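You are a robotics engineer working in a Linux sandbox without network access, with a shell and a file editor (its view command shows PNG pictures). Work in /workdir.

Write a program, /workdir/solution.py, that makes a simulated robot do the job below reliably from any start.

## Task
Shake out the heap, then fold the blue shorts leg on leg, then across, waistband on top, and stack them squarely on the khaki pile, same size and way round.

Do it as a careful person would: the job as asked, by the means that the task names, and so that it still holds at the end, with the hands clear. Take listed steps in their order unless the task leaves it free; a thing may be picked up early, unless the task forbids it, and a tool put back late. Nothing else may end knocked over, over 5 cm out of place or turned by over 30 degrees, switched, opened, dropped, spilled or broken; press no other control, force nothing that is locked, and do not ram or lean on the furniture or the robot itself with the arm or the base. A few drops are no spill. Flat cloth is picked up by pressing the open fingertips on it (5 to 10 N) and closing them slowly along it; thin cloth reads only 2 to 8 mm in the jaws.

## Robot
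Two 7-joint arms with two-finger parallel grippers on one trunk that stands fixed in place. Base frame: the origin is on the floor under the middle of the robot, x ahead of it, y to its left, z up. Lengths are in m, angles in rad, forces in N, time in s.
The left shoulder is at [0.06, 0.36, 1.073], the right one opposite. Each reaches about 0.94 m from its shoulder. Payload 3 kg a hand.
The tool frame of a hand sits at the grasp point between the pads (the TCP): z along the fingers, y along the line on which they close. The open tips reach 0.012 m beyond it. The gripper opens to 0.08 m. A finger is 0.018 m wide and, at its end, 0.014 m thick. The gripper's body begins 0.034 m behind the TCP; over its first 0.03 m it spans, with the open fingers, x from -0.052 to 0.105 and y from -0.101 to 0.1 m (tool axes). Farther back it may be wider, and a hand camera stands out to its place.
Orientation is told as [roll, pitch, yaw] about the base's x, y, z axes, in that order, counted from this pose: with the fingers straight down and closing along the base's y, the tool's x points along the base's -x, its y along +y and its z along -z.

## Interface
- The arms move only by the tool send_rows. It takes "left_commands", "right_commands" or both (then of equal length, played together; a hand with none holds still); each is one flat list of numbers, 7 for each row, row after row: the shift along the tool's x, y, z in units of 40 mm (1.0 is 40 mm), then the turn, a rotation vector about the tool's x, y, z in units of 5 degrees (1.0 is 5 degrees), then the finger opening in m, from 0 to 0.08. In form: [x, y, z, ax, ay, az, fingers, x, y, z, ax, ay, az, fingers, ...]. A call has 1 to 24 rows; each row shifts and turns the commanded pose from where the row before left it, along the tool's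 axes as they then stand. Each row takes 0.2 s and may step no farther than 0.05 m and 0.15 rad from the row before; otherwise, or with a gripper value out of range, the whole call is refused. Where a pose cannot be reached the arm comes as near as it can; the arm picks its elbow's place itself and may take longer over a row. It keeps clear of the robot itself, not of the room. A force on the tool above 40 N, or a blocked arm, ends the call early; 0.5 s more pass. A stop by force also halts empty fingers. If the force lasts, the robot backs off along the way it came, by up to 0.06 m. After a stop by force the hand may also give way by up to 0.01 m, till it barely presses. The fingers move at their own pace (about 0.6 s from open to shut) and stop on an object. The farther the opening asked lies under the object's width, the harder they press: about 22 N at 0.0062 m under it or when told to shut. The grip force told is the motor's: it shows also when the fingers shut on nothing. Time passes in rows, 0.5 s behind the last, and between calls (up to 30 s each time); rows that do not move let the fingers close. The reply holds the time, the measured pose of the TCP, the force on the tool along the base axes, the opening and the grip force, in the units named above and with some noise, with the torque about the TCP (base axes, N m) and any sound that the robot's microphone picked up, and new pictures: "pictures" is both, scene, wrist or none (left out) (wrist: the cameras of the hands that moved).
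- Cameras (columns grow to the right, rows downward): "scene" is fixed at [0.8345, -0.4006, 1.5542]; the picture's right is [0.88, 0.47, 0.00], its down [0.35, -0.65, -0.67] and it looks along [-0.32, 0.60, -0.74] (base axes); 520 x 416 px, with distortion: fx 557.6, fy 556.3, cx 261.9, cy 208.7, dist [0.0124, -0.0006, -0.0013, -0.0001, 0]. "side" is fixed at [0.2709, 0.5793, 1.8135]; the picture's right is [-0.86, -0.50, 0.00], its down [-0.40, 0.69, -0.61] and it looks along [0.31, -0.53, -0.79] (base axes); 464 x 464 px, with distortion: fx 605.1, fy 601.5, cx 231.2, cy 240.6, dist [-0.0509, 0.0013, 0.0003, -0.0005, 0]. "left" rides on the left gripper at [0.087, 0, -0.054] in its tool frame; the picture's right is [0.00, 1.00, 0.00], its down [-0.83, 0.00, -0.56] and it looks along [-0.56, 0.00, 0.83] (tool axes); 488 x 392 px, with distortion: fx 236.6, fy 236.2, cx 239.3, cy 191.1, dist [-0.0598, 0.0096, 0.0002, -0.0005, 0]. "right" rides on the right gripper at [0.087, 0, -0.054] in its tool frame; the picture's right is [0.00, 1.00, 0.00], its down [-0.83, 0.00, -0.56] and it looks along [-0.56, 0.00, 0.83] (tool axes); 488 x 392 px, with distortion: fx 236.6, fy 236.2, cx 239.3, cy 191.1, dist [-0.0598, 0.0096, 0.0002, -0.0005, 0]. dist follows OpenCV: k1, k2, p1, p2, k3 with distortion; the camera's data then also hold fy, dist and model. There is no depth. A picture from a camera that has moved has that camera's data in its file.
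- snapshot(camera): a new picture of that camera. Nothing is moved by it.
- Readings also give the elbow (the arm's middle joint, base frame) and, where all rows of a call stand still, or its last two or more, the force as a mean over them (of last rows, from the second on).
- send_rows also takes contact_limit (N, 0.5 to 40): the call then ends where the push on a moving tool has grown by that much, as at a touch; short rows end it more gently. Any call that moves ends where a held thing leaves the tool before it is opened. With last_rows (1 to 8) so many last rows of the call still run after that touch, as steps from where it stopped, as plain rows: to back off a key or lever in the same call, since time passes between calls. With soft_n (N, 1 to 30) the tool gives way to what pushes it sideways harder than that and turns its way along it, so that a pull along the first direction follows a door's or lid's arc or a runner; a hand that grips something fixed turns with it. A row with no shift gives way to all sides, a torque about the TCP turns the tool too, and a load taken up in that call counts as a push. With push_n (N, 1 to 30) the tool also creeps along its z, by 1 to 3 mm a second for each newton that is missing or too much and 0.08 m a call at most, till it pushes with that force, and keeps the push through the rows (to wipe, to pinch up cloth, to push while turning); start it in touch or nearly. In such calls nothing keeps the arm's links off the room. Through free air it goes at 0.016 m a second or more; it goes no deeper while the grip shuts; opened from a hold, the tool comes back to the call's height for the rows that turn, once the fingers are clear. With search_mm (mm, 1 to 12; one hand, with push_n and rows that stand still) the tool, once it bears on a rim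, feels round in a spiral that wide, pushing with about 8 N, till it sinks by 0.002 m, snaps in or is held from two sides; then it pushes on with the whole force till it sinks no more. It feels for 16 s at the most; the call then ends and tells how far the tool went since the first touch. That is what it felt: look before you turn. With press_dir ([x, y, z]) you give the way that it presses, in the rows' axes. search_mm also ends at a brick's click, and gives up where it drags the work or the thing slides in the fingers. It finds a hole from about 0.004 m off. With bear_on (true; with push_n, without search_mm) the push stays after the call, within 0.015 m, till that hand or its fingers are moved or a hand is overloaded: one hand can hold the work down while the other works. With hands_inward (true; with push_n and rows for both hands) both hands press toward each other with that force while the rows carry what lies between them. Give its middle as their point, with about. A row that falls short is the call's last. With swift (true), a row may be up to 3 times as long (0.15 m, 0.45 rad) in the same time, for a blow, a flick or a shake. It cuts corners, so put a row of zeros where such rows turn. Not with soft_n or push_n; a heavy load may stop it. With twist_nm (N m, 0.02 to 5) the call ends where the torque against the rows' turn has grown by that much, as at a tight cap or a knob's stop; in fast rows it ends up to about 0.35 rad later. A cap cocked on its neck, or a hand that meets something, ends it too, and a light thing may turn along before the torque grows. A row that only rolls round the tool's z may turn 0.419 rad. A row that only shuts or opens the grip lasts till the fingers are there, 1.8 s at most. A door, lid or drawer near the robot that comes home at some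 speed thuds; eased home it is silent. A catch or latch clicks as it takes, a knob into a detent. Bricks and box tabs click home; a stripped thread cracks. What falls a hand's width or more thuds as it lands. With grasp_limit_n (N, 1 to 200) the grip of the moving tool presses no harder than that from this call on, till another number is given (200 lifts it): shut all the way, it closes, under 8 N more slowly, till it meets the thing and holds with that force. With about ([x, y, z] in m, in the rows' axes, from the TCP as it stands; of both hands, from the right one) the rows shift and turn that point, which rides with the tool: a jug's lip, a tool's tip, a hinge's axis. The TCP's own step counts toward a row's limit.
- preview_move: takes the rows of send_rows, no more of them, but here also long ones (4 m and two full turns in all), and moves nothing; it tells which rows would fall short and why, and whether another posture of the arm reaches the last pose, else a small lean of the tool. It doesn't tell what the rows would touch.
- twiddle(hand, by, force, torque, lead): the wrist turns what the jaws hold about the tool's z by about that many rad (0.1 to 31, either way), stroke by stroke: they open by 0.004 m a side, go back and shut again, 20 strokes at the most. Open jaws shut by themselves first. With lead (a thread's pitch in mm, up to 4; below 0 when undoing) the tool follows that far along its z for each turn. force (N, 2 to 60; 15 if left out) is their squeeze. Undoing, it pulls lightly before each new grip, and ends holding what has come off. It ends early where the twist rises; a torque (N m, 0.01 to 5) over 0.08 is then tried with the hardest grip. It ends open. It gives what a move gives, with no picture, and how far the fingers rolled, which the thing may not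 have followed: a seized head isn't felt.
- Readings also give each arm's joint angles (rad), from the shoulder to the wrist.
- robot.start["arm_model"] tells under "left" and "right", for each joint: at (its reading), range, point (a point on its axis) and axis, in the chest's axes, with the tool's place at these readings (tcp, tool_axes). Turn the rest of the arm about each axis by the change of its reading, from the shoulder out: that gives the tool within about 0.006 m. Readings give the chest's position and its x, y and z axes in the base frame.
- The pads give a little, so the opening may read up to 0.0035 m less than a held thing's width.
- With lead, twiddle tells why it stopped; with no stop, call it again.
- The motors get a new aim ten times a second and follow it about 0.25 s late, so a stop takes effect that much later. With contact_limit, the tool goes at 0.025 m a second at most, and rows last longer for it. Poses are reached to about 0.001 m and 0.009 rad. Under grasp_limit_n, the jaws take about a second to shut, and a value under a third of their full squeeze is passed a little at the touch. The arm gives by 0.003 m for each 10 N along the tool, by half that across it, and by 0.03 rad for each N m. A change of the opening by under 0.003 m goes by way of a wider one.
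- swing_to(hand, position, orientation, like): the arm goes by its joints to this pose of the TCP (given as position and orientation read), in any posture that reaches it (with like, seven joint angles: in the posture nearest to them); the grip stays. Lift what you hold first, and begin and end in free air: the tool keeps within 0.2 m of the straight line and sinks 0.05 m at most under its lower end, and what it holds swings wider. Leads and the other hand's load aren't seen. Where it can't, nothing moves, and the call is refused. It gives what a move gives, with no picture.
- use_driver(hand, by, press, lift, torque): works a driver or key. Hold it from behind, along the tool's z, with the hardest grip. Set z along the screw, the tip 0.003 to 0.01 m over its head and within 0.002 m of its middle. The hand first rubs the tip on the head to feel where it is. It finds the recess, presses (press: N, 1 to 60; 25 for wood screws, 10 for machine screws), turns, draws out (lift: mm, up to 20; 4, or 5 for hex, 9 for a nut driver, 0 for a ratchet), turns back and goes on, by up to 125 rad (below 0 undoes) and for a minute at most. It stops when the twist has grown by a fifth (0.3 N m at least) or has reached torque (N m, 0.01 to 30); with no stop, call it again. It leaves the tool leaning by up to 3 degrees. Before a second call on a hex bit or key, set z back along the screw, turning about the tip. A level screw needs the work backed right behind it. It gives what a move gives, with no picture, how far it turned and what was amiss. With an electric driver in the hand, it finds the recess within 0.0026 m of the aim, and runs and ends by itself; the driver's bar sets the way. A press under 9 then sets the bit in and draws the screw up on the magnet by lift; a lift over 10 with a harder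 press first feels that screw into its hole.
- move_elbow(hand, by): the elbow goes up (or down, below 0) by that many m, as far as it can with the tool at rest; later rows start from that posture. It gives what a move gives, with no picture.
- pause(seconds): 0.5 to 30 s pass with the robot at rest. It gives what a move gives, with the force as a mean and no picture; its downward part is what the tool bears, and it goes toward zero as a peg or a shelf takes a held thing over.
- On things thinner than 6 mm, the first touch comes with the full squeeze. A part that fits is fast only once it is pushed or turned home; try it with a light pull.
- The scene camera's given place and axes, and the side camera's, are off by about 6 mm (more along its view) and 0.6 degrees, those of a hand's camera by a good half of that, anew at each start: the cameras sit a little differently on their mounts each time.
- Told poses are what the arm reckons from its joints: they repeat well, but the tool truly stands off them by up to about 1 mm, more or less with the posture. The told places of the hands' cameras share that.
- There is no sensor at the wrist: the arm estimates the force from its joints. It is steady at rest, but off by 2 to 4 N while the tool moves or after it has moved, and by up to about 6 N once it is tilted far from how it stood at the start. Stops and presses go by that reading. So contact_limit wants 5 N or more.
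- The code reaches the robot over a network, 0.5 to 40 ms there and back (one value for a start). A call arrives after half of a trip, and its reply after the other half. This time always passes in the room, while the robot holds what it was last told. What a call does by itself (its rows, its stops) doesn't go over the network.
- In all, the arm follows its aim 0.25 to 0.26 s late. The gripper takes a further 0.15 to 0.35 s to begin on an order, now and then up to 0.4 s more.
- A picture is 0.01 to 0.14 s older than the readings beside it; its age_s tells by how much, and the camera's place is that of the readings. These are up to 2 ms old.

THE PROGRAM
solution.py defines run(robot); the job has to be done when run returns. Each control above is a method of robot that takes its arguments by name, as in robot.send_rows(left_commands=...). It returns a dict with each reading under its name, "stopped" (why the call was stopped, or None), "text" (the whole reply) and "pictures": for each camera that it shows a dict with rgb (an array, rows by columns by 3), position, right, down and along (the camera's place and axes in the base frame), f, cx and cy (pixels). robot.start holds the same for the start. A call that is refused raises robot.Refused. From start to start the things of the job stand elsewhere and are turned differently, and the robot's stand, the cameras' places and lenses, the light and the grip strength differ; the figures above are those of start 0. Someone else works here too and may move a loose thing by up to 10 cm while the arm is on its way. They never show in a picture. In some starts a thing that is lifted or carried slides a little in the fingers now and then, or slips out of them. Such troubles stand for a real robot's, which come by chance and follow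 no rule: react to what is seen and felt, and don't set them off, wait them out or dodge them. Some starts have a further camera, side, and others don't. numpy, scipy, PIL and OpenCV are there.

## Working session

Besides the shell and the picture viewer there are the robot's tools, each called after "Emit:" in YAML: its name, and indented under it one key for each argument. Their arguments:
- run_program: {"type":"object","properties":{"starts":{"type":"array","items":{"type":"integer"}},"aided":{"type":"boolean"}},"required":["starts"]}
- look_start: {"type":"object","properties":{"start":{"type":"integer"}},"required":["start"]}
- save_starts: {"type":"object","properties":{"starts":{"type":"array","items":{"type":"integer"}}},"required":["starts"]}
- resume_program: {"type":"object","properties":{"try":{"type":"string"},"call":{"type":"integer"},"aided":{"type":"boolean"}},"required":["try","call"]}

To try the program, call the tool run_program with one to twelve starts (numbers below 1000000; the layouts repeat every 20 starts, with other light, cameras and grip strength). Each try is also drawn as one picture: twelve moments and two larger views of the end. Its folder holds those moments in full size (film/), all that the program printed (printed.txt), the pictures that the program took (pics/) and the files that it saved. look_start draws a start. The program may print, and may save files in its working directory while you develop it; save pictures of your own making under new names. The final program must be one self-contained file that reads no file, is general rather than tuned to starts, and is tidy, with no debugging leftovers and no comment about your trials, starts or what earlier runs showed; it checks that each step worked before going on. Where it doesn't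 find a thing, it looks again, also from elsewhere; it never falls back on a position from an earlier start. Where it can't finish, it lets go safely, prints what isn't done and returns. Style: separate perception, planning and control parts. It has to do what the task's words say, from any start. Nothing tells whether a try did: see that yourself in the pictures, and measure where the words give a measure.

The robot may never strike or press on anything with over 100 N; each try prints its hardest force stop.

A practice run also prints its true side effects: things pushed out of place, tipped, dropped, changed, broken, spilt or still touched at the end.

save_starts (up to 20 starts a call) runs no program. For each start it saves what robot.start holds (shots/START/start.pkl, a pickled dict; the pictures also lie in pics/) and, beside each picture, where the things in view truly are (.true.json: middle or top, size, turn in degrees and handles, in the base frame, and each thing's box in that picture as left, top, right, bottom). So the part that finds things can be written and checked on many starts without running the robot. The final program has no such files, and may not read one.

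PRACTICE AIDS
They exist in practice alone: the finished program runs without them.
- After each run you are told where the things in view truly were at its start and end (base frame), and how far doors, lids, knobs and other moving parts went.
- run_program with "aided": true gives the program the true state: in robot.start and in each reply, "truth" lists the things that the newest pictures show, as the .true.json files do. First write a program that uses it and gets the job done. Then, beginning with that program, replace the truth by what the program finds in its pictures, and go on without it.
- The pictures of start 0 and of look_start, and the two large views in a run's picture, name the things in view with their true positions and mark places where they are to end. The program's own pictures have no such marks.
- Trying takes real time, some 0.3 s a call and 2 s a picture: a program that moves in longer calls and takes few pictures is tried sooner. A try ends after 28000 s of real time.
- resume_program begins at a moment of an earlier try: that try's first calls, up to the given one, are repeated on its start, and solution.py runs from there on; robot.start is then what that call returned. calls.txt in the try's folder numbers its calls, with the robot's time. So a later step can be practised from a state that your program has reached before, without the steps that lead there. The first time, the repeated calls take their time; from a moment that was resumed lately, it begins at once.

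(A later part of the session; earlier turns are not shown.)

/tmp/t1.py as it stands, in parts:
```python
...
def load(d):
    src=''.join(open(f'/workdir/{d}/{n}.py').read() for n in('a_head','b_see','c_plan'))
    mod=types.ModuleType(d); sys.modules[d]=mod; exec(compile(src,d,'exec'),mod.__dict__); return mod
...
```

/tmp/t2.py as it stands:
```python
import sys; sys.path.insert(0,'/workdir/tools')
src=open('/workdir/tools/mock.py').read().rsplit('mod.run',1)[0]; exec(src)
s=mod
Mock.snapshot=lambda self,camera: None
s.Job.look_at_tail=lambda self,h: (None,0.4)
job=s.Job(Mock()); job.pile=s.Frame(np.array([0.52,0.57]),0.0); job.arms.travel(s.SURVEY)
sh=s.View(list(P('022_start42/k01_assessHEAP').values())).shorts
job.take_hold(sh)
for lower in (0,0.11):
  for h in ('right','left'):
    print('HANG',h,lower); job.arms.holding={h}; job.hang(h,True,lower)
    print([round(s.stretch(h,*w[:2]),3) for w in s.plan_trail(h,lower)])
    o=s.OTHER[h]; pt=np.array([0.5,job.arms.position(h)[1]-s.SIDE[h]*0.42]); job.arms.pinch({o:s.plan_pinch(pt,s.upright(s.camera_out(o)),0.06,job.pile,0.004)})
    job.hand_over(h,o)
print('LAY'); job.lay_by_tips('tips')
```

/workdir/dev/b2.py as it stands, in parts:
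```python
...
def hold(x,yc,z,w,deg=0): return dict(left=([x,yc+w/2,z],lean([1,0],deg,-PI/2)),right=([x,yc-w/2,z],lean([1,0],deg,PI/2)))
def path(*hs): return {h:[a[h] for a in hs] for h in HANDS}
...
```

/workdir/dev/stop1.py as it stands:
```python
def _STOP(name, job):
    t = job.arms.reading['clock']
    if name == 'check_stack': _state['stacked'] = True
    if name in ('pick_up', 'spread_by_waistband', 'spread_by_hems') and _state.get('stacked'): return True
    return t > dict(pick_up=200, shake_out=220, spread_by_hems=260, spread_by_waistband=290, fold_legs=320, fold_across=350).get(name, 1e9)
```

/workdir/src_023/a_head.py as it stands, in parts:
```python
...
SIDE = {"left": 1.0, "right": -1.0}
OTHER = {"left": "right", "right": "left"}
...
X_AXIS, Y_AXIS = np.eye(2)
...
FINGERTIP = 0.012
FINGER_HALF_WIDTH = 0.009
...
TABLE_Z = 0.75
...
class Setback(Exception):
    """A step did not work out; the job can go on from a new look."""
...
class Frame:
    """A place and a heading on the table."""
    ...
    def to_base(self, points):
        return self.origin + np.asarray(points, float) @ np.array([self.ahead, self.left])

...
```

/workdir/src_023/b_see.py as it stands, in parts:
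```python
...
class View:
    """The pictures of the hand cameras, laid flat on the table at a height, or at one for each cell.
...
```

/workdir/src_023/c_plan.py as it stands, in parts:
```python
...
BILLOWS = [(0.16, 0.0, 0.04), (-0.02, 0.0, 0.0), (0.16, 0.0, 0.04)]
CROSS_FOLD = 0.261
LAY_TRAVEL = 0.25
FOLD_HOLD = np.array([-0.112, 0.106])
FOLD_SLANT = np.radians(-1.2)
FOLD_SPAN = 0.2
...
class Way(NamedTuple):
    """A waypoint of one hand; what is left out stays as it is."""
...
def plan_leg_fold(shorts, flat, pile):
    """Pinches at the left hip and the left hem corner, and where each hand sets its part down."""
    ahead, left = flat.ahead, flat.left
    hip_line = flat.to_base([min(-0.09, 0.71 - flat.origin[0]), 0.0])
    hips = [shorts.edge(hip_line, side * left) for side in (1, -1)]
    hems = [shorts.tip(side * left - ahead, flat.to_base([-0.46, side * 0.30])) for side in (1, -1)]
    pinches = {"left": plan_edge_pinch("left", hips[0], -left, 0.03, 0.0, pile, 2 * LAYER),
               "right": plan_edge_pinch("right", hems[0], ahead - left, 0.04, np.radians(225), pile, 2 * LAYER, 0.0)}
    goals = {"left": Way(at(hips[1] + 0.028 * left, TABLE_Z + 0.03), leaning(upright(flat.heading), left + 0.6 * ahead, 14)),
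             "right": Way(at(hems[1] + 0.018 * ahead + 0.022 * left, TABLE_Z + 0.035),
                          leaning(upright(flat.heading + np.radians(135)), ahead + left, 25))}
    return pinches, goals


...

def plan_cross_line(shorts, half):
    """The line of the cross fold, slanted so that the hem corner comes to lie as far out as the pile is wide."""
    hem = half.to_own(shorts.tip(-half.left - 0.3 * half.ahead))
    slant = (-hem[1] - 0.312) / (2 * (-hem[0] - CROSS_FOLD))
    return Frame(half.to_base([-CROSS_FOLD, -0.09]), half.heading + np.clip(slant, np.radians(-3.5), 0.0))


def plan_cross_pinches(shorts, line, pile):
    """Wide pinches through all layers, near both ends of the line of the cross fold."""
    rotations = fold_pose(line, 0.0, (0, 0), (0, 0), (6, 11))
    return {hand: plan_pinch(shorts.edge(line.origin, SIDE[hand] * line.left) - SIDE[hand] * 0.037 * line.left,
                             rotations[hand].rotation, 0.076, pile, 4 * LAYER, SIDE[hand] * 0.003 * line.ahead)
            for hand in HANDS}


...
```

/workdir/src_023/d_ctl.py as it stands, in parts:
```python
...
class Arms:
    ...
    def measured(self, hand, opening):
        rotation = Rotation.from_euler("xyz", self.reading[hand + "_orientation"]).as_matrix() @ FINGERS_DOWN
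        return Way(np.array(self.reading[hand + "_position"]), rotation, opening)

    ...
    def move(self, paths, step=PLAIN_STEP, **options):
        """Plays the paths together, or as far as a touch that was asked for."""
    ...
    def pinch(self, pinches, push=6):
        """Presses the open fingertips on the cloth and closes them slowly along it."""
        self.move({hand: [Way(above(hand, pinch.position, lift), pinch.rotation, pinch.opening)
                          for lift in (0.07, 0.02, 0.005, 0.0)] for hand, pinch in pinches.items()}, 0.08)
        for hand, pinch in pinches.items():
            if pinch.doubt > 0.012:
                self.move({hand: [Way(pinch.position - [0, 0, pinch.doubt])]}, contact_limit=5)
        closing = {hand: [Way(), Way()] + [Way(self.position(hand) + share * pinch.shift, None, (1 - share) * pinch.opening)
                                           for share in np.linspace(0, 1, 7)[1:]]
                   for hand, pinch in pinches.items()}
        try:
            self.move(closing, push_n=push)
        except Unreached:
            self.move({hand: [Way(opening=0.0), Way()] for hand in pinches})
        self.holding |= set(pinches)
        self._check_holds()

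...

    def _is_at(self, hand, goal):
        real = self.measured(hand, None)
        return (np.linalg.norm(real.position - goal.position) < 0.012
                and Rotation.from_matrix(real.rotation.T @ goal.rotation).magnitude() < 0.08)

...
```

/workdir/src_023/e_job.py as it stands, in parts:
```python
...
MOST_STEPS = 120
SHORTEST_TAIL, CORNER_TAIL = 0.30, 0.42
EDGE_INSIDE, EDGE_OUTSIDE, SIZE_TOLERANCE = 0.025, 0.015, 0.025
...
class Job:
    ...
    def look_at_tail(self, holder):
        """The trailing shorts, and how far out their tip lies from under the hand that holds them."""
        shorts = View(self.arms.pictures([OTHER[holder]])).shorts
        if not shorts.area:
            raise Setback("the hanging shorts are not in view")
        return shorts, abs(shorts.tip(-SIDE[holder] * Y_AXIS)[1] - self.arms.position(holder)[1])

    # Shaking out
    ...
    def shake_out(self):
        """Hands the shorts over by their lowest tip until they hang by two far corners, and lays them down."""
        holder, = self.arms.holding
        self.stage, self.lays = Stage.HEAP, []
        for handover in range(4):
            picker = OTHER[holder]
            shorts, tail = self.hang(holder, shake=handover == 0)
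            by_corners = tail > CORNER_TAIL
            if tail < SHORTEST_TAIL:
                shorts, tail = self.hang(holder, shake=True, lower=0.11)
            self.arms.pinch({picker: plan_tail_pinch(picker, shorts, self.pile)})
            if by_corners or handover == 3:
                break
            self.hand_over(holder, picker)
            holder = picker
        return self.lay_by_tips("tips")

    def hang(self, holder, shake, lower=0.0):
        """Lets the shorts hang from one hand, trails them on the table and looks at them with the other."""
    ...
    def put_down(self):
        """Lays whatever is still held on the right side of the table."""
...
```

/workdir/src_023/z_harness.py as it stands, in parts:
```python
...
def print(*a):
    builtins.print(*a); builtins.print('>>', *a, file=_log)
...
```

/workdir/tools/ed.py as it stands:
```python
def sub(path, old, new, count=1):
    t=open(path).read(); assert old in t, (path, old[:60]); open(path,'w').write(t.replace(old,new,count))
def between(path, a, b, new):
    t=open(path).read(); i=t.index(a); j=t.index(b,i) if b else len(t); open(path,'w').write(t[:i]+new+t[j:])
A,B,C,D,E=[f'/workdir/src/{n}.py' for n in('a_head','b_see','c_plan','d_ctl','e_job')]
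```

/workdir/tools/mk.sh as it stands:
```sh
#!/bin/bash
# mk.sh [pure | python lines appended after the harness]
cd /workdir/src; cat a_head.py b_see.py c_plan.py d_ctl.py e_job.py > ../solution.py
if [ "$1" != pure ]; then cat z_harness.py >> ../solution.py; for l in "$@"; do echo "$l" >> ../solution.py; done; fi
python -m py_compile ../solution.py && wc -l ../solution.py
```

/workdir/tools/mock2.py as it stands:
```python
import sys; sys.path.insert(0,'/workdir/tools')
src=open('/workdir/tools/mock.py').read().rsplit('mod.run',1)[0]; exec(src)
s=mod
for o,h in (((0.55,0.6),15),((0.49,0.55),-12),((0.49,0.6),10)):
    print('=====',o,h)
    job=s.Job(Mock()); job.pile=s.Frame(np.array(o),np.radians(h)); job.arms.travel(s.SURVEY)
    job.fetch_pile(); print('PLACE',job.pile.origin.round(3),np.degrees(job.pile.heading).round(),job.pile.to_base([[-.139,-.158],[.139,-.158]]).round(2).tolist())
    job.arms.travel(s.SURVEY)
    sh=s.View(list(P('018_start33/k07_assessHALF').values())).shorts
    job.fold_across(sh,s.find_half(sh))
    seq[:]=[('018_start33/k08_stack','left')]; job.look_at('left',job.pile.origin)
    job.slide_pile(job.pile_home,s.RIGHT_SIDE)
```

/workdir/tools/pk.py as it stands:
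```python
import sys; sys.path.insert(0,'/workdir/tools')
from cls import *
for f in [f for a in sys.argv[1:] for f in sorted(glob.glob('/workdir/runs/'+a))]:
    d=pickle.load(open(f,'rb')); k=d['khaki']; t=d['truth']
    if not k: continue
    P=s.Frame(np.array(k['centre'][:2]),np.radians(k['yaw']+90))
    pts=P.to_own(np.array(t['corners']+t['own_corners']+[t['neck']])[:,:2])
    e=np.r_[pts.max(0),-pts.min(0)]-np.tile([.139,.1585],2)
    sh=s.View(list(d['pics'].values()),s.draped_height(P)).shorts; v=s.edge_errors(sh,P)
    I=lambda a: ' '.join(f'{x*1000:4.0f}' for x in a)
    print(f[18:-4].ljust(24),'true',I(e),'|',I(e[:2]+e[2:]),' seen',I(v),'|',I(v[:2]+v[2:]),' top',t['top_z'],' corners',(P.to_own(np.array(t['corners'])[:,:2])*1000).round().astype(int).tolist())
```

View /workdir/view/a.png

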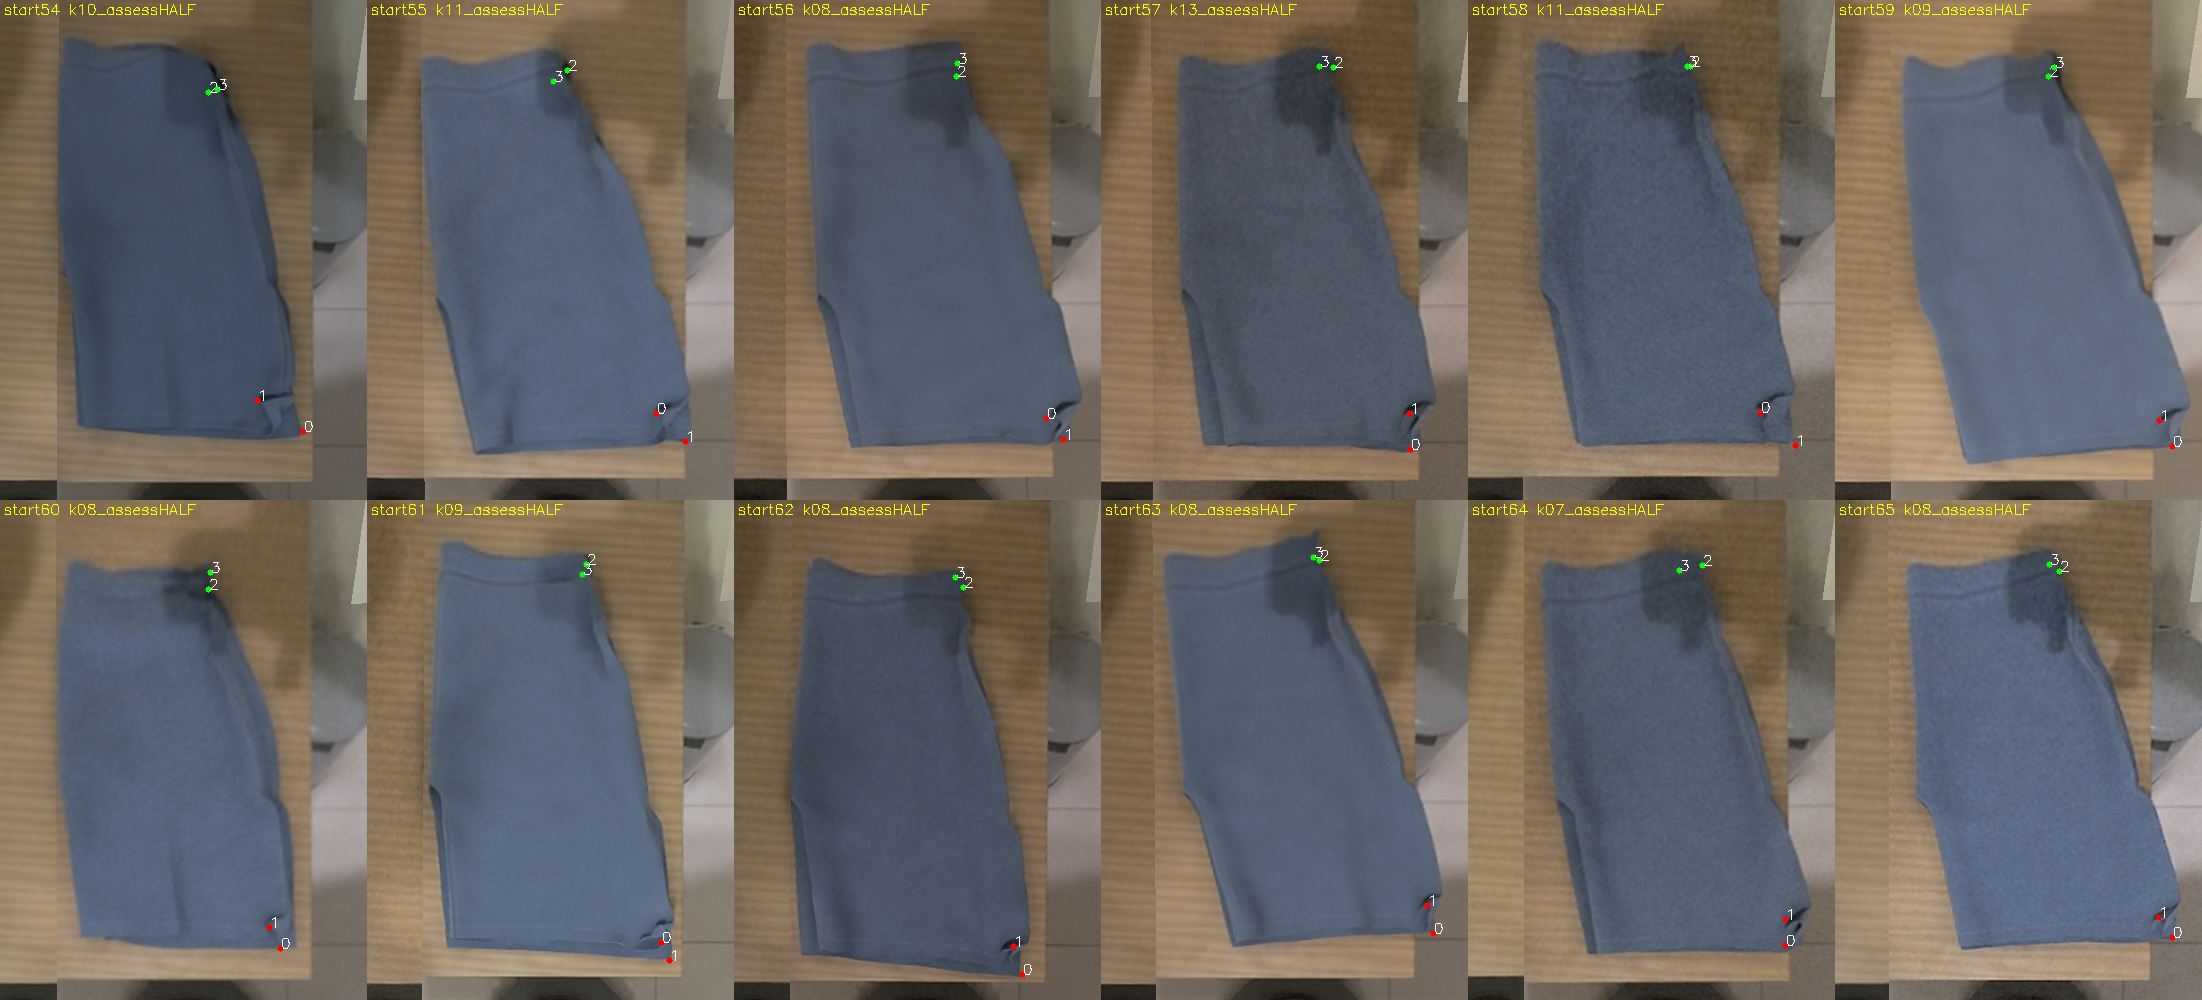

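```bash
cd /workdir; sed -i 's/    if not k: continue/    if not k or t["centre"][1]<0.3: continue/' tools/pk.py; python tools/pk.py '023_*/k*returnpile*'; cat > /tmp/e3.py <<'EOF'
import sys; sys.path.insert(0,'/workdir/tools')
from ed import *
between(C,'def plan_cross_line(','def plan_cross_pinches(','''def plan_cross_line(half):
    """The line of the cross fold, slanted so that the hem corner comes to lie as far out as the pile is wide."""
    return Frame(half.to_base([-CROSS_FOLD, -0.09]), half.heading + CROSS_SLANT)


''')
sub(C,'CROSS_FOLD = 0.261\n','CROSS_FOLD = 0.261\nCROSS_SLANT = np.radians(-2.8)\n')
sub(C,'FOLD_HOLD = np.array([-0.112, 0.106])\nFOLD_SLANT = np.radians(-1.2)','FOLD_HOLD = np.array([-0.114, 0.110])\nFOLD_SLANT = np.radians(-1.8)')
sub(C,'hips[1] + 0.028 * left','hips[1] + 0.038 * left')
sub(C,'0.018 * ahead + 0.022 * left','0.016 * ahead + 0.036 * left')
sub(E,'plan_cross_line(shorts, half)','plan_cross_line(half)')
between(D,'        closing = {hand: [Way(), Way()]','        self.holding |= set(pinches)','''        self.move({hand: [Way(), Way(), Way()] for hand in pinches}, push_n=push)
        closing = {}
        for hand, pinch in pinches.items():
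            start = self._resting_place(hand)
            closing[hand] = [Way(start + share * pinch.shift, None, (1 - share) * pinch.opening)
                             for share in np.linspace(0, 1, 7)] + [Way(), Way()]
        self.move(closing)
''')
sub(D,'    def _is_at(self','''    def _resting_place(self, hand):
        """Where a pressing hand is to close; tips that stand beside the cloth would jam on the bare wood."""
        position, rotation, _ = self.measured(hand, None)
        lowest = position[2] + FINGERTIP * rotation[2, 2] - FINGER_HALF_WIDTH * abs(rotation[2, 0])
        return position + [0, 0, 0.0003] if lowest < TABLE_Z + 0.0015 else self.position(hand)

    def _is_at(self''')
sub(E,'''        if not shorts.area:
            raise Setback("the hanging shorts are not in view")
        return shorts, abs(shorts.tip(-SIDE[holder] * Y_AXIS)[1] - self.arms.position(holder)[1])
''','''        tip = shorts.tip(-SIDE[holder] * Y_AXIS) if shorts.area else self.arms.position(holder)
        return shorts, abs(tip[1] - self.arms.position(holder)[1])
''')
sub(E,'''                shorts, tail = self.hang(holder, shake=True, lower=0.11)
''','''                shorts, tail = self.hang(holder, shake=True, lower=0.11)
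            if tail < BUNCHED_TAIL:
                print("The shorts hang in a bunch.")
                self.misses += 1
                self.put_down()
                return self.assess
''')
sub(E,'SHORTEST_TAIL, CORNER_TAIL = 0.30, 0.42','BUNCHED_TAIL, SHORTEST_TAIL, CORNER_TAIL = 0.23, 0.30, 0.42')
EOF
python /tmp/e3.py; cat > /tmp/tl.py <<'EOF'
import sys,re; sys.path.insert(0,'/workdir/tools')
from cls import *
for r in sorted(glob.glob('/workdir/runs/'+sys.argv[1])):
    out=[]
    for f in sorted(glob.glob(r+'/k*shakeout*')):
        d=pickle.load(open(f,'rb')); (h,p),=d['pics'].items(); sh=s.View([p]).shorts; hy=0.45 if h=='right' else -0.17
        if not sh.area: out.append('none'); continue
        tip=sh.tip(s.SIDE[h]*s.Y_AXIS); T=np.array(d['truth']['own_corners']) if d['truth'] else np.zeros((4,3)); dd=np.linalg.norm(T[:,:2]-tip,axis=1); hold=np.linalg.norm(T-[0.5,hy,1.11],axis=1)
        out.append(f"{s.OTHER[h][0]} hold{hold.argmin()}:{hold.min()*100:.0f} tail {abs(tip[1]-hy):.2f} x{tip[0]:.2f} c{dd.argmin()}:{dd.min()*100:.0f}")
    print(r[-7:],' | '.join(out))
EOF
cp /tmp/tl.py tools/tl.py; python tools/tl.py '023_*'
```

```text
start54/k12_returnpile   true  -12   -0   -7  -17 |  -19  -17  seen  -13   -2    0  -18 |  -13  -20  top 0.825  corners [[-124, 147], [-132, -115], [61, -142], [126, 158]]
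start56/k10_returnpile   true  -13  -12   -1   -8 |  -14  -20  seen  -13  -23    4   -1 |  -10  -24  top 0.817  corners [[-138, 130], [-136, -138], [62, -150], [126, 147]]
start57/k15_returnpile   true   -7   -4   -7  -15 |  -13  -18  seen   -5   -7    5  -12 |    0  -19  top 0.819  corners [[-120, -133], [76, -117], [123, 155], [-132, 143]]
start58/k13_returnpile   true   -6  -15   -5    2 |  -11  -14  seen   -1  -16   -0    2 |   -1  -14  top 0.817  corners [[-132, 140], [-134, -129], [59, -160], [133, 143]]
start60/k10_returnpile   true   -5   -5   -8  -21 |  -14  -26  seen   -4  -10    7   -9 |    2  -19  top 0.822  corners [[-131, -125], [55, -138], [120, 153], [-123, 142]]
start61/k11_returnpile   true   -6   -7   -3   -6 |   -9  -13  seen  -16   -4   14  -11 |   -2  -15  top 0.82  corners [[-136, -123], [58, -152], [126, 151], [-132, 151]]
start62/k10_returnpile   true   10  -12   -4   -4 |    6  -17  seen   11  -15    6    2 |   17  -12  top 0.818  corners [[-127, 140], [-135, -143], [58, -154], [136, 146]]
start63/k10_returnpile   true   -2   -7   -5    8 |   -7    1  seen   -6   -9    8   17 |    2    8  top 0.824  corners [[-134, 136], [-123, -141], [58, -166], [120, 152]]
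start64/k09_returnpile   true   10  -15   -9  -14 |    0  -29  seen   13  -12   -6  -10 |    6  -22  top 0.816  corners [[-126, 136], [-130, -125], [53, -144], [149, 144]]
start65/k10_returnpile   true   -1  -15   -5   -8 |   -6  -23  seen  -14  -15   11   -7 |   -2  -22  top 0.817  corners [[-133, 143], [-134, -136], [65, -151], [132, 143]]
start54 r hold3:7 tail 0.35 x0.45 c1:1 | l hold1:2 tail 0.46 x0.49 c3:1
start55 l hold3:8 tail 0.28 x0.48 c1:1 | l hold3:18 tail 0.41 x0.42 c1:6 | r hold1:7 tail 0.39 x0.49 c3:1 | l hold3:4 tail 0.43 x0.49 c1:4
start56 l hold0:8 tail 0.37 x0.48 c1:1 | r hold1:3 tail 0.45 x0.50 c3:1
start57 none | none | none | r hold0:8 tail 0.28 x0.42 c1:1 | r hold0:18 tail 0.37 x0.41 c1:1 | l hold1:3 tail 0.46 x0.49 c3:0
start58 l hold3:7 tail 0.30 x0.45 c1:8 | l hold3:18 tail 0.40 x0.45 c1:5 | r hold1:4 tail 0.33 x0.38 c0:3 | l hold0:2 tail 0.40 x0.56 c1:1 | r hold1:3 tail 0.46 x0.54 c3:1
start59 r hold0:9 tail 0.38 x0.47 c1:1 | l hold1:3 tail 0.48 x0.45 c3:1
start60 r hold0:7 tail 0.35 x0.46 c1:1 | l hold1:3 tail 0.47 x0.59 c0:1
start61 l hold0:8 tail 0.36 x0.47 c1:1 | r hold1:2 tail 0.46 x0.45 c3:1
start62 r hold0:8 tail 0.39 x0.53 c1:1 | l hold1:3 tail 0.44 x0.44 c3:1
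start63 r hold0:7 tail 0.36 x0.47 c1:2 | l hold1:4 tail 0.46 x0.48 c3:1
start64 r hold0:9 tail 0.39 x0.51 c1:1 | l hold1:3 tail 0.44 x0.57 c0:4
start65 r hold0:9 tail 0.39 x0.48 c1:1 | l hold1:3 tail 0.45 x0.43 c3:0
```

```bash
cd /workdir; python /tmp/t2.py | head -8; python tools/mock2.py | grep -E "==|!!|PLACE|Error|swing"; tools/mk.sh "$(cat dev/stop1.py)"; rm -rf src_024; cp -r src src_024
```

```text
1  l5 [0.44 0.33 1.17] g0.080 r5 [ 0.44 -0.02  1.17] g0.080 []
2  l5 [0.42 0.6  1.1 ] g0.080 r5 [0.531 0.02  0.924] g0.080 []
3  r4 [0.531 0.02  0.784] g0.060 []
4  r1 [0.531 0.02  0.764] g0.060 ['contact_limit']
5  r3 [0.531 0.02  0.764] g0.060 ['push_n']
6  r9 [0.531 0.02  0.764] g0.000 []
HANG right 0
7  l10 [0.42 0.6  1.1 ] g0.080 r10 [0.42  0.24  1.522] g0.000 []
===== (0.55, 0.6) 15
PLACE [0.553 0.405] -13.0 [[0.38, 0.28], [0.65, 0.22]]
===== (0.49, 0.55) -12
PLACE [0.469 0.457] -14.0 [[0.3, 0.34], [0.57, 0.27]]
===== (0.49, 0.6) 10
PLACE [0.485 0.45 ] -14.0 [[0.31, 0.33], [0.58, 0.26]]
1260 ../solution.py
```

Emit:
run_program:
  starts: [66,67,68,69,70,71,72,73,74,75,76,77]
  aided: true

```text
start 66: the program ran to its end; ended at 246 s after 94 calls; force stops 0; side effects: none; picture: runs/024_start66/film.png
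truly, at the start (base frame, m): blue work shorts middle [0.557, 0.116, 0.781], its own corners (two of the hem, then the upper outer ends) [[0.603, 0.096, 0.752], [0.589, 0.225, 0.751], [0.473, 0.235, 0.755], [0.457, 0.079, 0.752]], the middle of its top edge [0.53, 0.192, 0.751], 19% lying open; folded khaki shorts middle [0.545, 0.564, 0.774], turned -79.0 degrees; folded khaki shorts middle [0.539, 0.568, 0.758], turned -82.0 degrees
truly, at the end (base frame, m): blue work shorts middle [0.52, 0.578, 0.793], its own corners (two of the hem, then the upper outer ends) [[0.621, 0.419, 0.791], [0.582, 0.451, 0.791], [0.667, 0.572, 0.817], [0.679, 0.564, 0.802]], the middle of its top edge [0.64, 0.737, 0.791], 31% lying open; folded khaki shorts middle [0.548, 0.564, 0.774], turned -81.0 degrees; folded khaki shorts middle [0.542, 0.565, 0.758], turned -84.0 degrees
step pick_up 2
step shake_out 13
step spread_by_waistband 82
step spread_by_waistband 121
step fold_legs 164
step fetch_pile 191
step fold_across 206
step check_stack 227
Far, left, near and right edge beyond the pile's, in mm: [-5. -5.  8. 10.]
step return_pile 230
step return_pile 245
Done: the shorts lie folded on the khaki pile.

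start 67: the program ran to its end; ended at 274 s after 107 calls; force stops 0; side effects: none; picture: runs/024_start67/film.png
truly, at the start (base frame, m): blue work shorts middle [0.557, 0.116, 0.781], its own corners (two of the hem, then the upper outer ends) [[0.603, 0.096, 0.752], [0.589, 0.225, 0.751], [0.473, 0.234, 0.755], [0.458, 0.078, 0.752]], the middle of its top edge [0.53, 0.191, 0.751], 19% lying open; folded khaki shorts middle [0.535, 0.549, 0.774], turned -87.0 degrees; folded khaki shorts middle [0.528, 0.549, 0.758], turned -89.0 degrees
truly, at the end (base frame, m): blue work shorts middle [0.53, 0.578, 0.793], its own corners (two of the hem, then the upper outer ends) [[0.602, 0.407, 0.784], [0.573, 0.436, 0.786], [0.681, 0.553, 0.81], [0.682, 0.529, 0.803]], the middle of its top edge [0.674, 0.709, 0.79], 32% lying open; folded khaki shorts middle [0.541, 0.555, 0.774], turned -87.0 degrees; folded khaki shorts middle [0.532, 0.549, 0.758], turned -90.0 degrees
step pick_up 1
step shake_out 11
step spread_by_hems 75
step spread_by_waistband 114
step spread_by_waistband 155
step fold_legs 187
step fetch_pile 215
step fold_across 228
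step check_stack 258
Far, left, near and right edge beyond the pile's, in mm: [ 3. -4.  1. -2.]
step return_pile 260
step return_pile 273
Done: the shorts lie folded on the khaki pile.

start 68: the program ran to its end; ended at 346 s after 141 calls; force stops 1, the hardest at 40 N; side effects: none; picture: runs/024_start68/film.png
truly, at the start (base frame, m): blue work shorts middle [0.557, 0.116, 0.781], its own corners (two of the hem, then the upper outer ends) [[0.603, 0.096, 0.752], [0.589, 0.225, 0.751], [0.473, 0.234, 0.755], [0.458, 0.078, 0.752]], the middle of its top edge [0.53, 0.191, 0.751], 19% lying open; folded khaki shorts middle [0.493, 0.561, 0.774], turned -88.0 degrees
truly, at the end (base frame, m): blue work shorts middle [0.612, 0.008, 0.784], its own corners (two of the hem, then the upper outer ends) [[0.656, 0.017, 0.753], [0.522, -0.07, 0.751], [0.598, -0.038, 0.846], [0.653, 0.145, 0.803]], the middle of its top edge [0.72, 0.02, 0.817], 20% lying open; folded khaki shorts middle [0.497, 0.559, 0.774], turned -89.0 degrees; folded khaki shorts middle [0.489, 0.553, 0.758], turned -92.0 degrees
step pick_up 2
step shake_out 17
step pick_up 84
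step shake_out 102
step spread_by_hems 138
step spread_by_waistband 169
step fold_legs 208
step fetch_pile 243
step fold_across 257
step check_stack 283
Far, left, near and right edge beyond the pile's, in mm: [ -4.  15.  -5. -29.]
The pack does not match the pile.
step move_aside 288
Setback: stopped in row 3 (left hand): the force on the tool passed its limit at 40 N (the readings are from after the stop); the commanded pose is now the measured one.
step move_aside 302
step return_pile 328
step pick_up 344
Giving up: dev stop.
step return_pile 344
Not done: the shorts do not lie neatly folded on the khaki pile.

start 69: the program ran to its end; ended at 249 s after 95 calls; force stops 0; side effects: none; picture: runs/024_start69/film.png
truly, at the start (base frame, m): blue work shorts middle [0.557, 0.116, 0.781], its own corners (two of the hem, then the upper outer ends) [[0.603, 0.096, 0.752], [0.589, 0.225, 0.751], [0.473, 0.234, 0.755], [0.458, 0.078, 0.752]], the middle of its top edge [0.53, 0.191, 0.751], 19% lying open
truly, at the end (base frame, m): blue work shorts middle [0.498, 0.574, 0.793], its own corners (two of the hem, then the upper outer ends) [[0.539, 0.403, 0.795], [0.529, 0.448, 0.784], [0.641, 0.52, 0.816], [0.637, 0.512, 0.808]], the middle of its top edge [0.659, 0.681, 0.786], 29% lying open; folded khaki shorts middle [0.515, 0.556, 0.774], turned -97.0 degrees; folded khaki shorts middle [0.508, 0.56, 0.758], turned -99.0 degrees
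step pick_up 2
step shake_out 10
step spread_by_hems 73
step spread_by_waistband 118
step fold_legs 160
step fetch_pile 190
step fold_across 204
step check_stack 231
Far, left, near and right edge beyond the pile's, in mm: [ -5.  -5.   2. -12.]
step return_pile 234
step return_pile 247
Done: the shorts lie folded on the khaki pile.

start 70: the program ran to its end; ended at 239 s after 93 calls; force stops 0; side effects: none; picture: runs/024_start70/film.png
truly, at the start (base frame, m): blue work shorts middle [0.553, 0.124, 0.781], its own corners (two of the hem, then the upper outer ends) [[0.506, 0.144, 0.752], [0.521, 0.015, 0.751], [0.637, 0.006, 0.755], [0.652, 0.162, 0.752]], the middle of its top edge [0.58, 0.049, 0.752], 19% lying open
truly, at the end (base frame, m): blue work shorts middle [0.517, 0.591, 0.792], its own corners (two of the hem, then the upper outer ends) [[0.576, 0.459, 0.783], [0.627, 0.448, 0.797], [0.675, 0.591, 0.797], [0.67, 0.599, 0.802]], the middle of its top edge [0.621, 0.769, 0.801], 31% lying open; folded khaki shorts middle [0.54, 0.576, 0.774], turned -75.0 degrees; folded khaki shorts middle [0.533, 0.582, 0.758], turned -78.0 degrees
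step pick_up 2
step shake_out 12
step spread_by_hems 72
step spread_by_waistband 106
step fold_legs 147
step fetch_pile 178
step fold_across 193
step check_stack 220
Far, left, near and right edge beyond the pile's, in mm: [-6.  8.  5. -6.]
step return_pile 223
step return_pile 237
Done: the shorts lie folded on the khaki pile.

start 71: the program ran to its end; ended at 304 s after 111 calls; force stops 0; side effects: none; picture: runs/024_start71/film.png
truly, at the start (base frame, m): blue work shorts middle [0.553, 0.124, 0.781], its own corners (two of the hem, then the upper outer ends) [[0.506, 0.144, 0.752], [0.521, 0.015, 0.751], [0.637, 0.006, 0.755], [0.652, 0.162, 0.752]], the middle of its top edge [0.58, 0.049, 0.752], 19% lying open; folded khaki shorts middle [0.547, 0.547, 0.774], turned -80.0 degrees; folded khaki shorts middle [0.541, 0.551, 0.758], turned -83.0 degrees
truly, at the end (base frame, m): blue work shorts middle [0.53, 0.564, 0.793], its own corners (two of the hem, then the upper outer ends) [[0.565, 0.43, 0.783], [0.61, 0.408, 0.784], [0.706, 0.553, 0.801], [0.68, 0.562, 0.809]], the middle of its top edge [0.654, 0.726, 0.793], 31% lying open; folded khaki shorts middle [0.553, 0.546, 0.774], turned -82.0 degrees; folded khaki shorts middle [0.546, 0.546, 0.758], turned -85.0 degrees
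step pick_up 2
step shake_out 14
step spread_by_waistband 139
step spread_by_waistband 180
step fold_legs 216
step fetch_pile 241
step fold_across 259
step check_stack 285
Far, left, near and right edge beyond the pile's, in mm: [15.  7.  3. -0.]
step return_pile 288
step return_pile 302
Done: the shorts lie folded on the khaki pile.

start 72: the program ran to its end; ended at 239 s after 93 calls; force stops 0; side effects: none; picture: runs/024_start72/film.png
truly, at the start (base frame, m): blue work shorts middle [0.553, 0.124, 0.781], its own corners (two of the hem, then the upper outer ends) [[0.506, 0.144, 0.752], [0.521, 0.015, 0.751], [0.637, 0.006, 0.755], [0.652, 0.162, 0.752]], the middle of its top edge [0.58, 0.049, 0.752], 19% lying open
truly, at the end (base frame, m): blue work shorts middle [0.509, 0.582, 0.792], its own corners (two of the hem, then the upper outer ends) [[0.522, 0.454, 0.783], [0.56, 0.397, 0.769], [0.662, 0.536, 0.8], [0.654, 0.56, 0.797]], the middle of its top edge [0.662, 0.723, 0.797], 32% lying open; folded khaki shorts middle [0.53, 0.57, 0.774], turned -90.0 degrees; folded khaki shorts middle [0.522, 0.565, 0.758], turned -93.0 degrees
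step pick_up 2
step shake_out 12
step spread_by_hems 77
step spread_by_waistband 118
step fold_legs 155
step fetch_pile 185
step fold_across 199
step check_stack 221
Far, left, near and right edge beyond the pile's, in mm: [-2. -1.  6.  0.]
step return_pile 224
step return_pile 237
Done: the shorts lie folded on the khaki pile.

start 73: the program ran to its end; ended at 290 s after 108 calls; force stops 0; side effects: none; picture: runs/024_start73/film.png
truly, at the start (base frame, m): blue work shorts middle [0.557, 0.116, 0.781], its own corners (two of the hem, then the upper outer ends) [[0.603, 0.096, 0.752], [0.589, 0.225, 0.751], [0.473, 0.234, 0.755], [0.458, 0.078, 0.752]], the middle of its top edge [0.53, 0.191, 0.751], 19% lying open
truly, at the end (base frame, m): blue work shorts middle [0.526, 0.617, 0.793], its own corners (two of the hem, then the upper outer ends) [[0.602, 0.439, 0.793], [0.572, 0.474, 0.786], [0.679, 0.589, 0.808], [0.682, 0.586, 0.794]], the middle of its top edge [0.669, 0.758, 0.786], 31% lying open; folded khaki shorts middle [0.547, 0.584, 0.774], turned -85.0 degrees; folded khaki shorts middle [0.54, 0.582, 0.758], turned -88.0 degrees
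step pick_up 2
step shake_out 18
step spread_by_hems 86
step spread_by_waistband 124
step spread_by_waistband 171
step fold_legs 205
step fetch_pile 234
step fold_across 249
step check_stack 270
Far, left, near and right edge beyond the pile's, in mm: [ 3. 12.  5.  2.]
step return_pile 273
step return_pile 288
Done: the shorts lie folded on the khaki pile.

start 74: the program ran to its end; ended at 267 s after 92 calls; force stops 0; side effects: none; picture: runs/024_start74/film.png
truly, at the start (base frame, m): blue work shorts middle [0.557, 0.116, 0.781], its own corners (two of the hem, then the upper outer ends) [[0.603, 0.096, 0.752], [0.589, 0.225, 0.751], [0.473, 0.234, 0.755], [0.458, 0.078, 0.752]], the middle of its top edge [0.53, 0.191, 0.751], 19% lying open
truly, at the end (base frame, m): blue work shorts middle [0.65, 0.2, 0.758], its own corners (two of the hem, then the upper outer ends) [[0.806, -0.152, 0.753], [0.348, 0.364, 0.759], [0.81, 0.455, 0.768], [0.545, 0.219, 0.753]], the middle of its top edge [0.685, 0.352, 0.752], 59% lying open; folded khaki shorts middle [0.546, 0.58, 0.774], turned -89.0 degrees; folded khaki shorts middle [0.538, 0.577, 0.758], turned -92.0 degrees
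step pick_up 2
step shake_out 12
step spread_by_hems 71
step spread_by_waistband 105
step pick_up 145
step shake_out 171
step spread_by_hems 222
Setback: the left hand holds no cloth.
step spread_by_hems 244
Setback: the left hand holds no cloth.
step pick_up 265
Giving up: dev stop.
step return_pile 265
Not done: the shorts do not lie neatly folded on the khaki pile.

start 75: the program ran to its end; ended at 345 s after 132 calls; force stops 0; side effects: none; picture: runs/024_start75/film.png
truly, at the start (base frame, m): blue work shorts middle [0.553, 0.124, 0.781], its own corners (two of the hem, then the upper outer ends) [[0.506, 0.144, 0.752], [0.521, 0.015, 0.751], [0.637, 0.006, 0.755], [0.652, 0.162, 0.752]], the middle of its top edge [0.58, 0.049, 0.752], 19% lying open
truly, at the end (base frame, m): blue work shorts middle [0.568, -0.012, 0.782], its own corners (two of the hem, then the upper outer ends) [[0.562, -0.105, 0.751], [0.579, -0.041, 0.751], [0.624, 0.103, 0.759], [0.557, 0.039, 0.837]], the middle of its top edge [0.472, 0.035, 0.751], 18% lying open; folded khaki shorts middle [0.515, 0.585, 0.774], turned -80.0 degrees; folded khaki shorts middle [0.51, 0.583, 0.758], turned -84.0 degrees
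step pick_up 2
step shake_out 19
step spread_by_hems 109
step spread_by_waistband 153
step fold_legs 196
step fetch_pile 229
step fold_across 245
step check_stack 273
Far, left, near and right edge beyond the pile's, in mm: [19. -8. -2. 14.]
The pack does not match the pile.
step move_aside 277
step move_aside 297
step return_pile 325
step pick_up 343
Giving up: dev stop.
step return_pile 343
Not done: the shorts do not lie neatly folded on the khaki pile.

start 76: the program ran to its end; ended at 251 s after 94 calls; force stops 0; side effects: none; picture: runs/024_start76/film.png
truly, at the start (base frame, m): blue work shorts middle [0.553, 0.125, 0.781], its own corners (two of the hem, then the upper outer ends) [[0.506, 0.145, 0.752], [0.521, 0.015, 0.751], [0.637, 0.006, 0.755], [0.652, 0.162, 0.752]], the middle of its top edge [0.58, 0.049, 0.752], 19% lying open
truly, at the end (base frame, m): blue work shorts middle [0.501, 0.598, 0.794], its own corners (two of the hem, then the upper outer ends) [[0.558, 0.452, 0.783], [0.6, 0.424, 0.78], [0.653, 0.563, 0.805], [0.645, 0.586, 0.799]], the middle of its top edge [0.636, 0.75, 0.795], 31% lying open; folded khaki shorts middle [0.522, 0.577, 0.774], turned -85.0 degrees; folded khaki shorts middle [0.515, 0.576, 0.758], turned -88.0 degrees
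step pick_up 2
step shake_out 12
step spread_by_hems 79
step spread_by_waistband 121
step fold_legs 158
step fetch_pile 190
step fold_across 206
step check_stack 232
Far, left, near and right edge beyond the pile's, in mm: [-3. -2.  1. -7.]
step return_pile 235
step return_pile 250
Done: the shorts lie folded on the khaki pile.

start 77: the program ran to its end; ended at 274 s after 126 calls; force stops 1, the hardest at 40 N; side effects: none; picture: runs/024_start77/film.png
truly, at the start (base frame, m): blue work shorts middle [0.553, 0.125, 0.781], its own corners (two of the hem, then the upper outer ends) [[0.506, 0.145, 0.752], [0.521, 0.015, 0.751], [0.637, 0.006, 0.755], [0.652, 0.162, 0.752]], the middle of its top edge [0.58, 0.049, 0.752], 19% lying open
truly, at the end (base frame, m): blue work shorts middle [0.556, -0.012, 0.784], its own corners (two of the hem, then the upper outer ends) [[0.562, -0.088, 0.753], [0.602, -0.128, 0.756], [0.574, 0.068, 0.815], [0.595, -0.027, 0.812]], the middle of its top edge [0.471, 0.059, 0.784], 16% lying open; folded khaki shorts middle [0.5, 0.562, 0.774], turned -92.0 degrees; folded khaki shorts middle [0.49, 0.562, 0.758], turned -96.0 degrees
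step pick_up 2
step shake_out 13
step spread_by_waistband 108
step fold_legs 143
step fetch_pile 177
step fold_across 190
step check_stack 213
Far, left, near and right edge beyond the pile's, in mm: [22.  0.  4.  1.]
The pack does not match the pile.
step move_aside 219
Setback: stopped in row 5 (left hand): the force on the tool passed its limit at 40 N (the readings are from after the stop); the commanded pose is now the measured one.
step move_aside 233
step return_pile 258
step pick_up 272
Giving up: dev stop.
step return_pile 272
Not done: the shorts do not lie neatly folded on the khaki pile.
```

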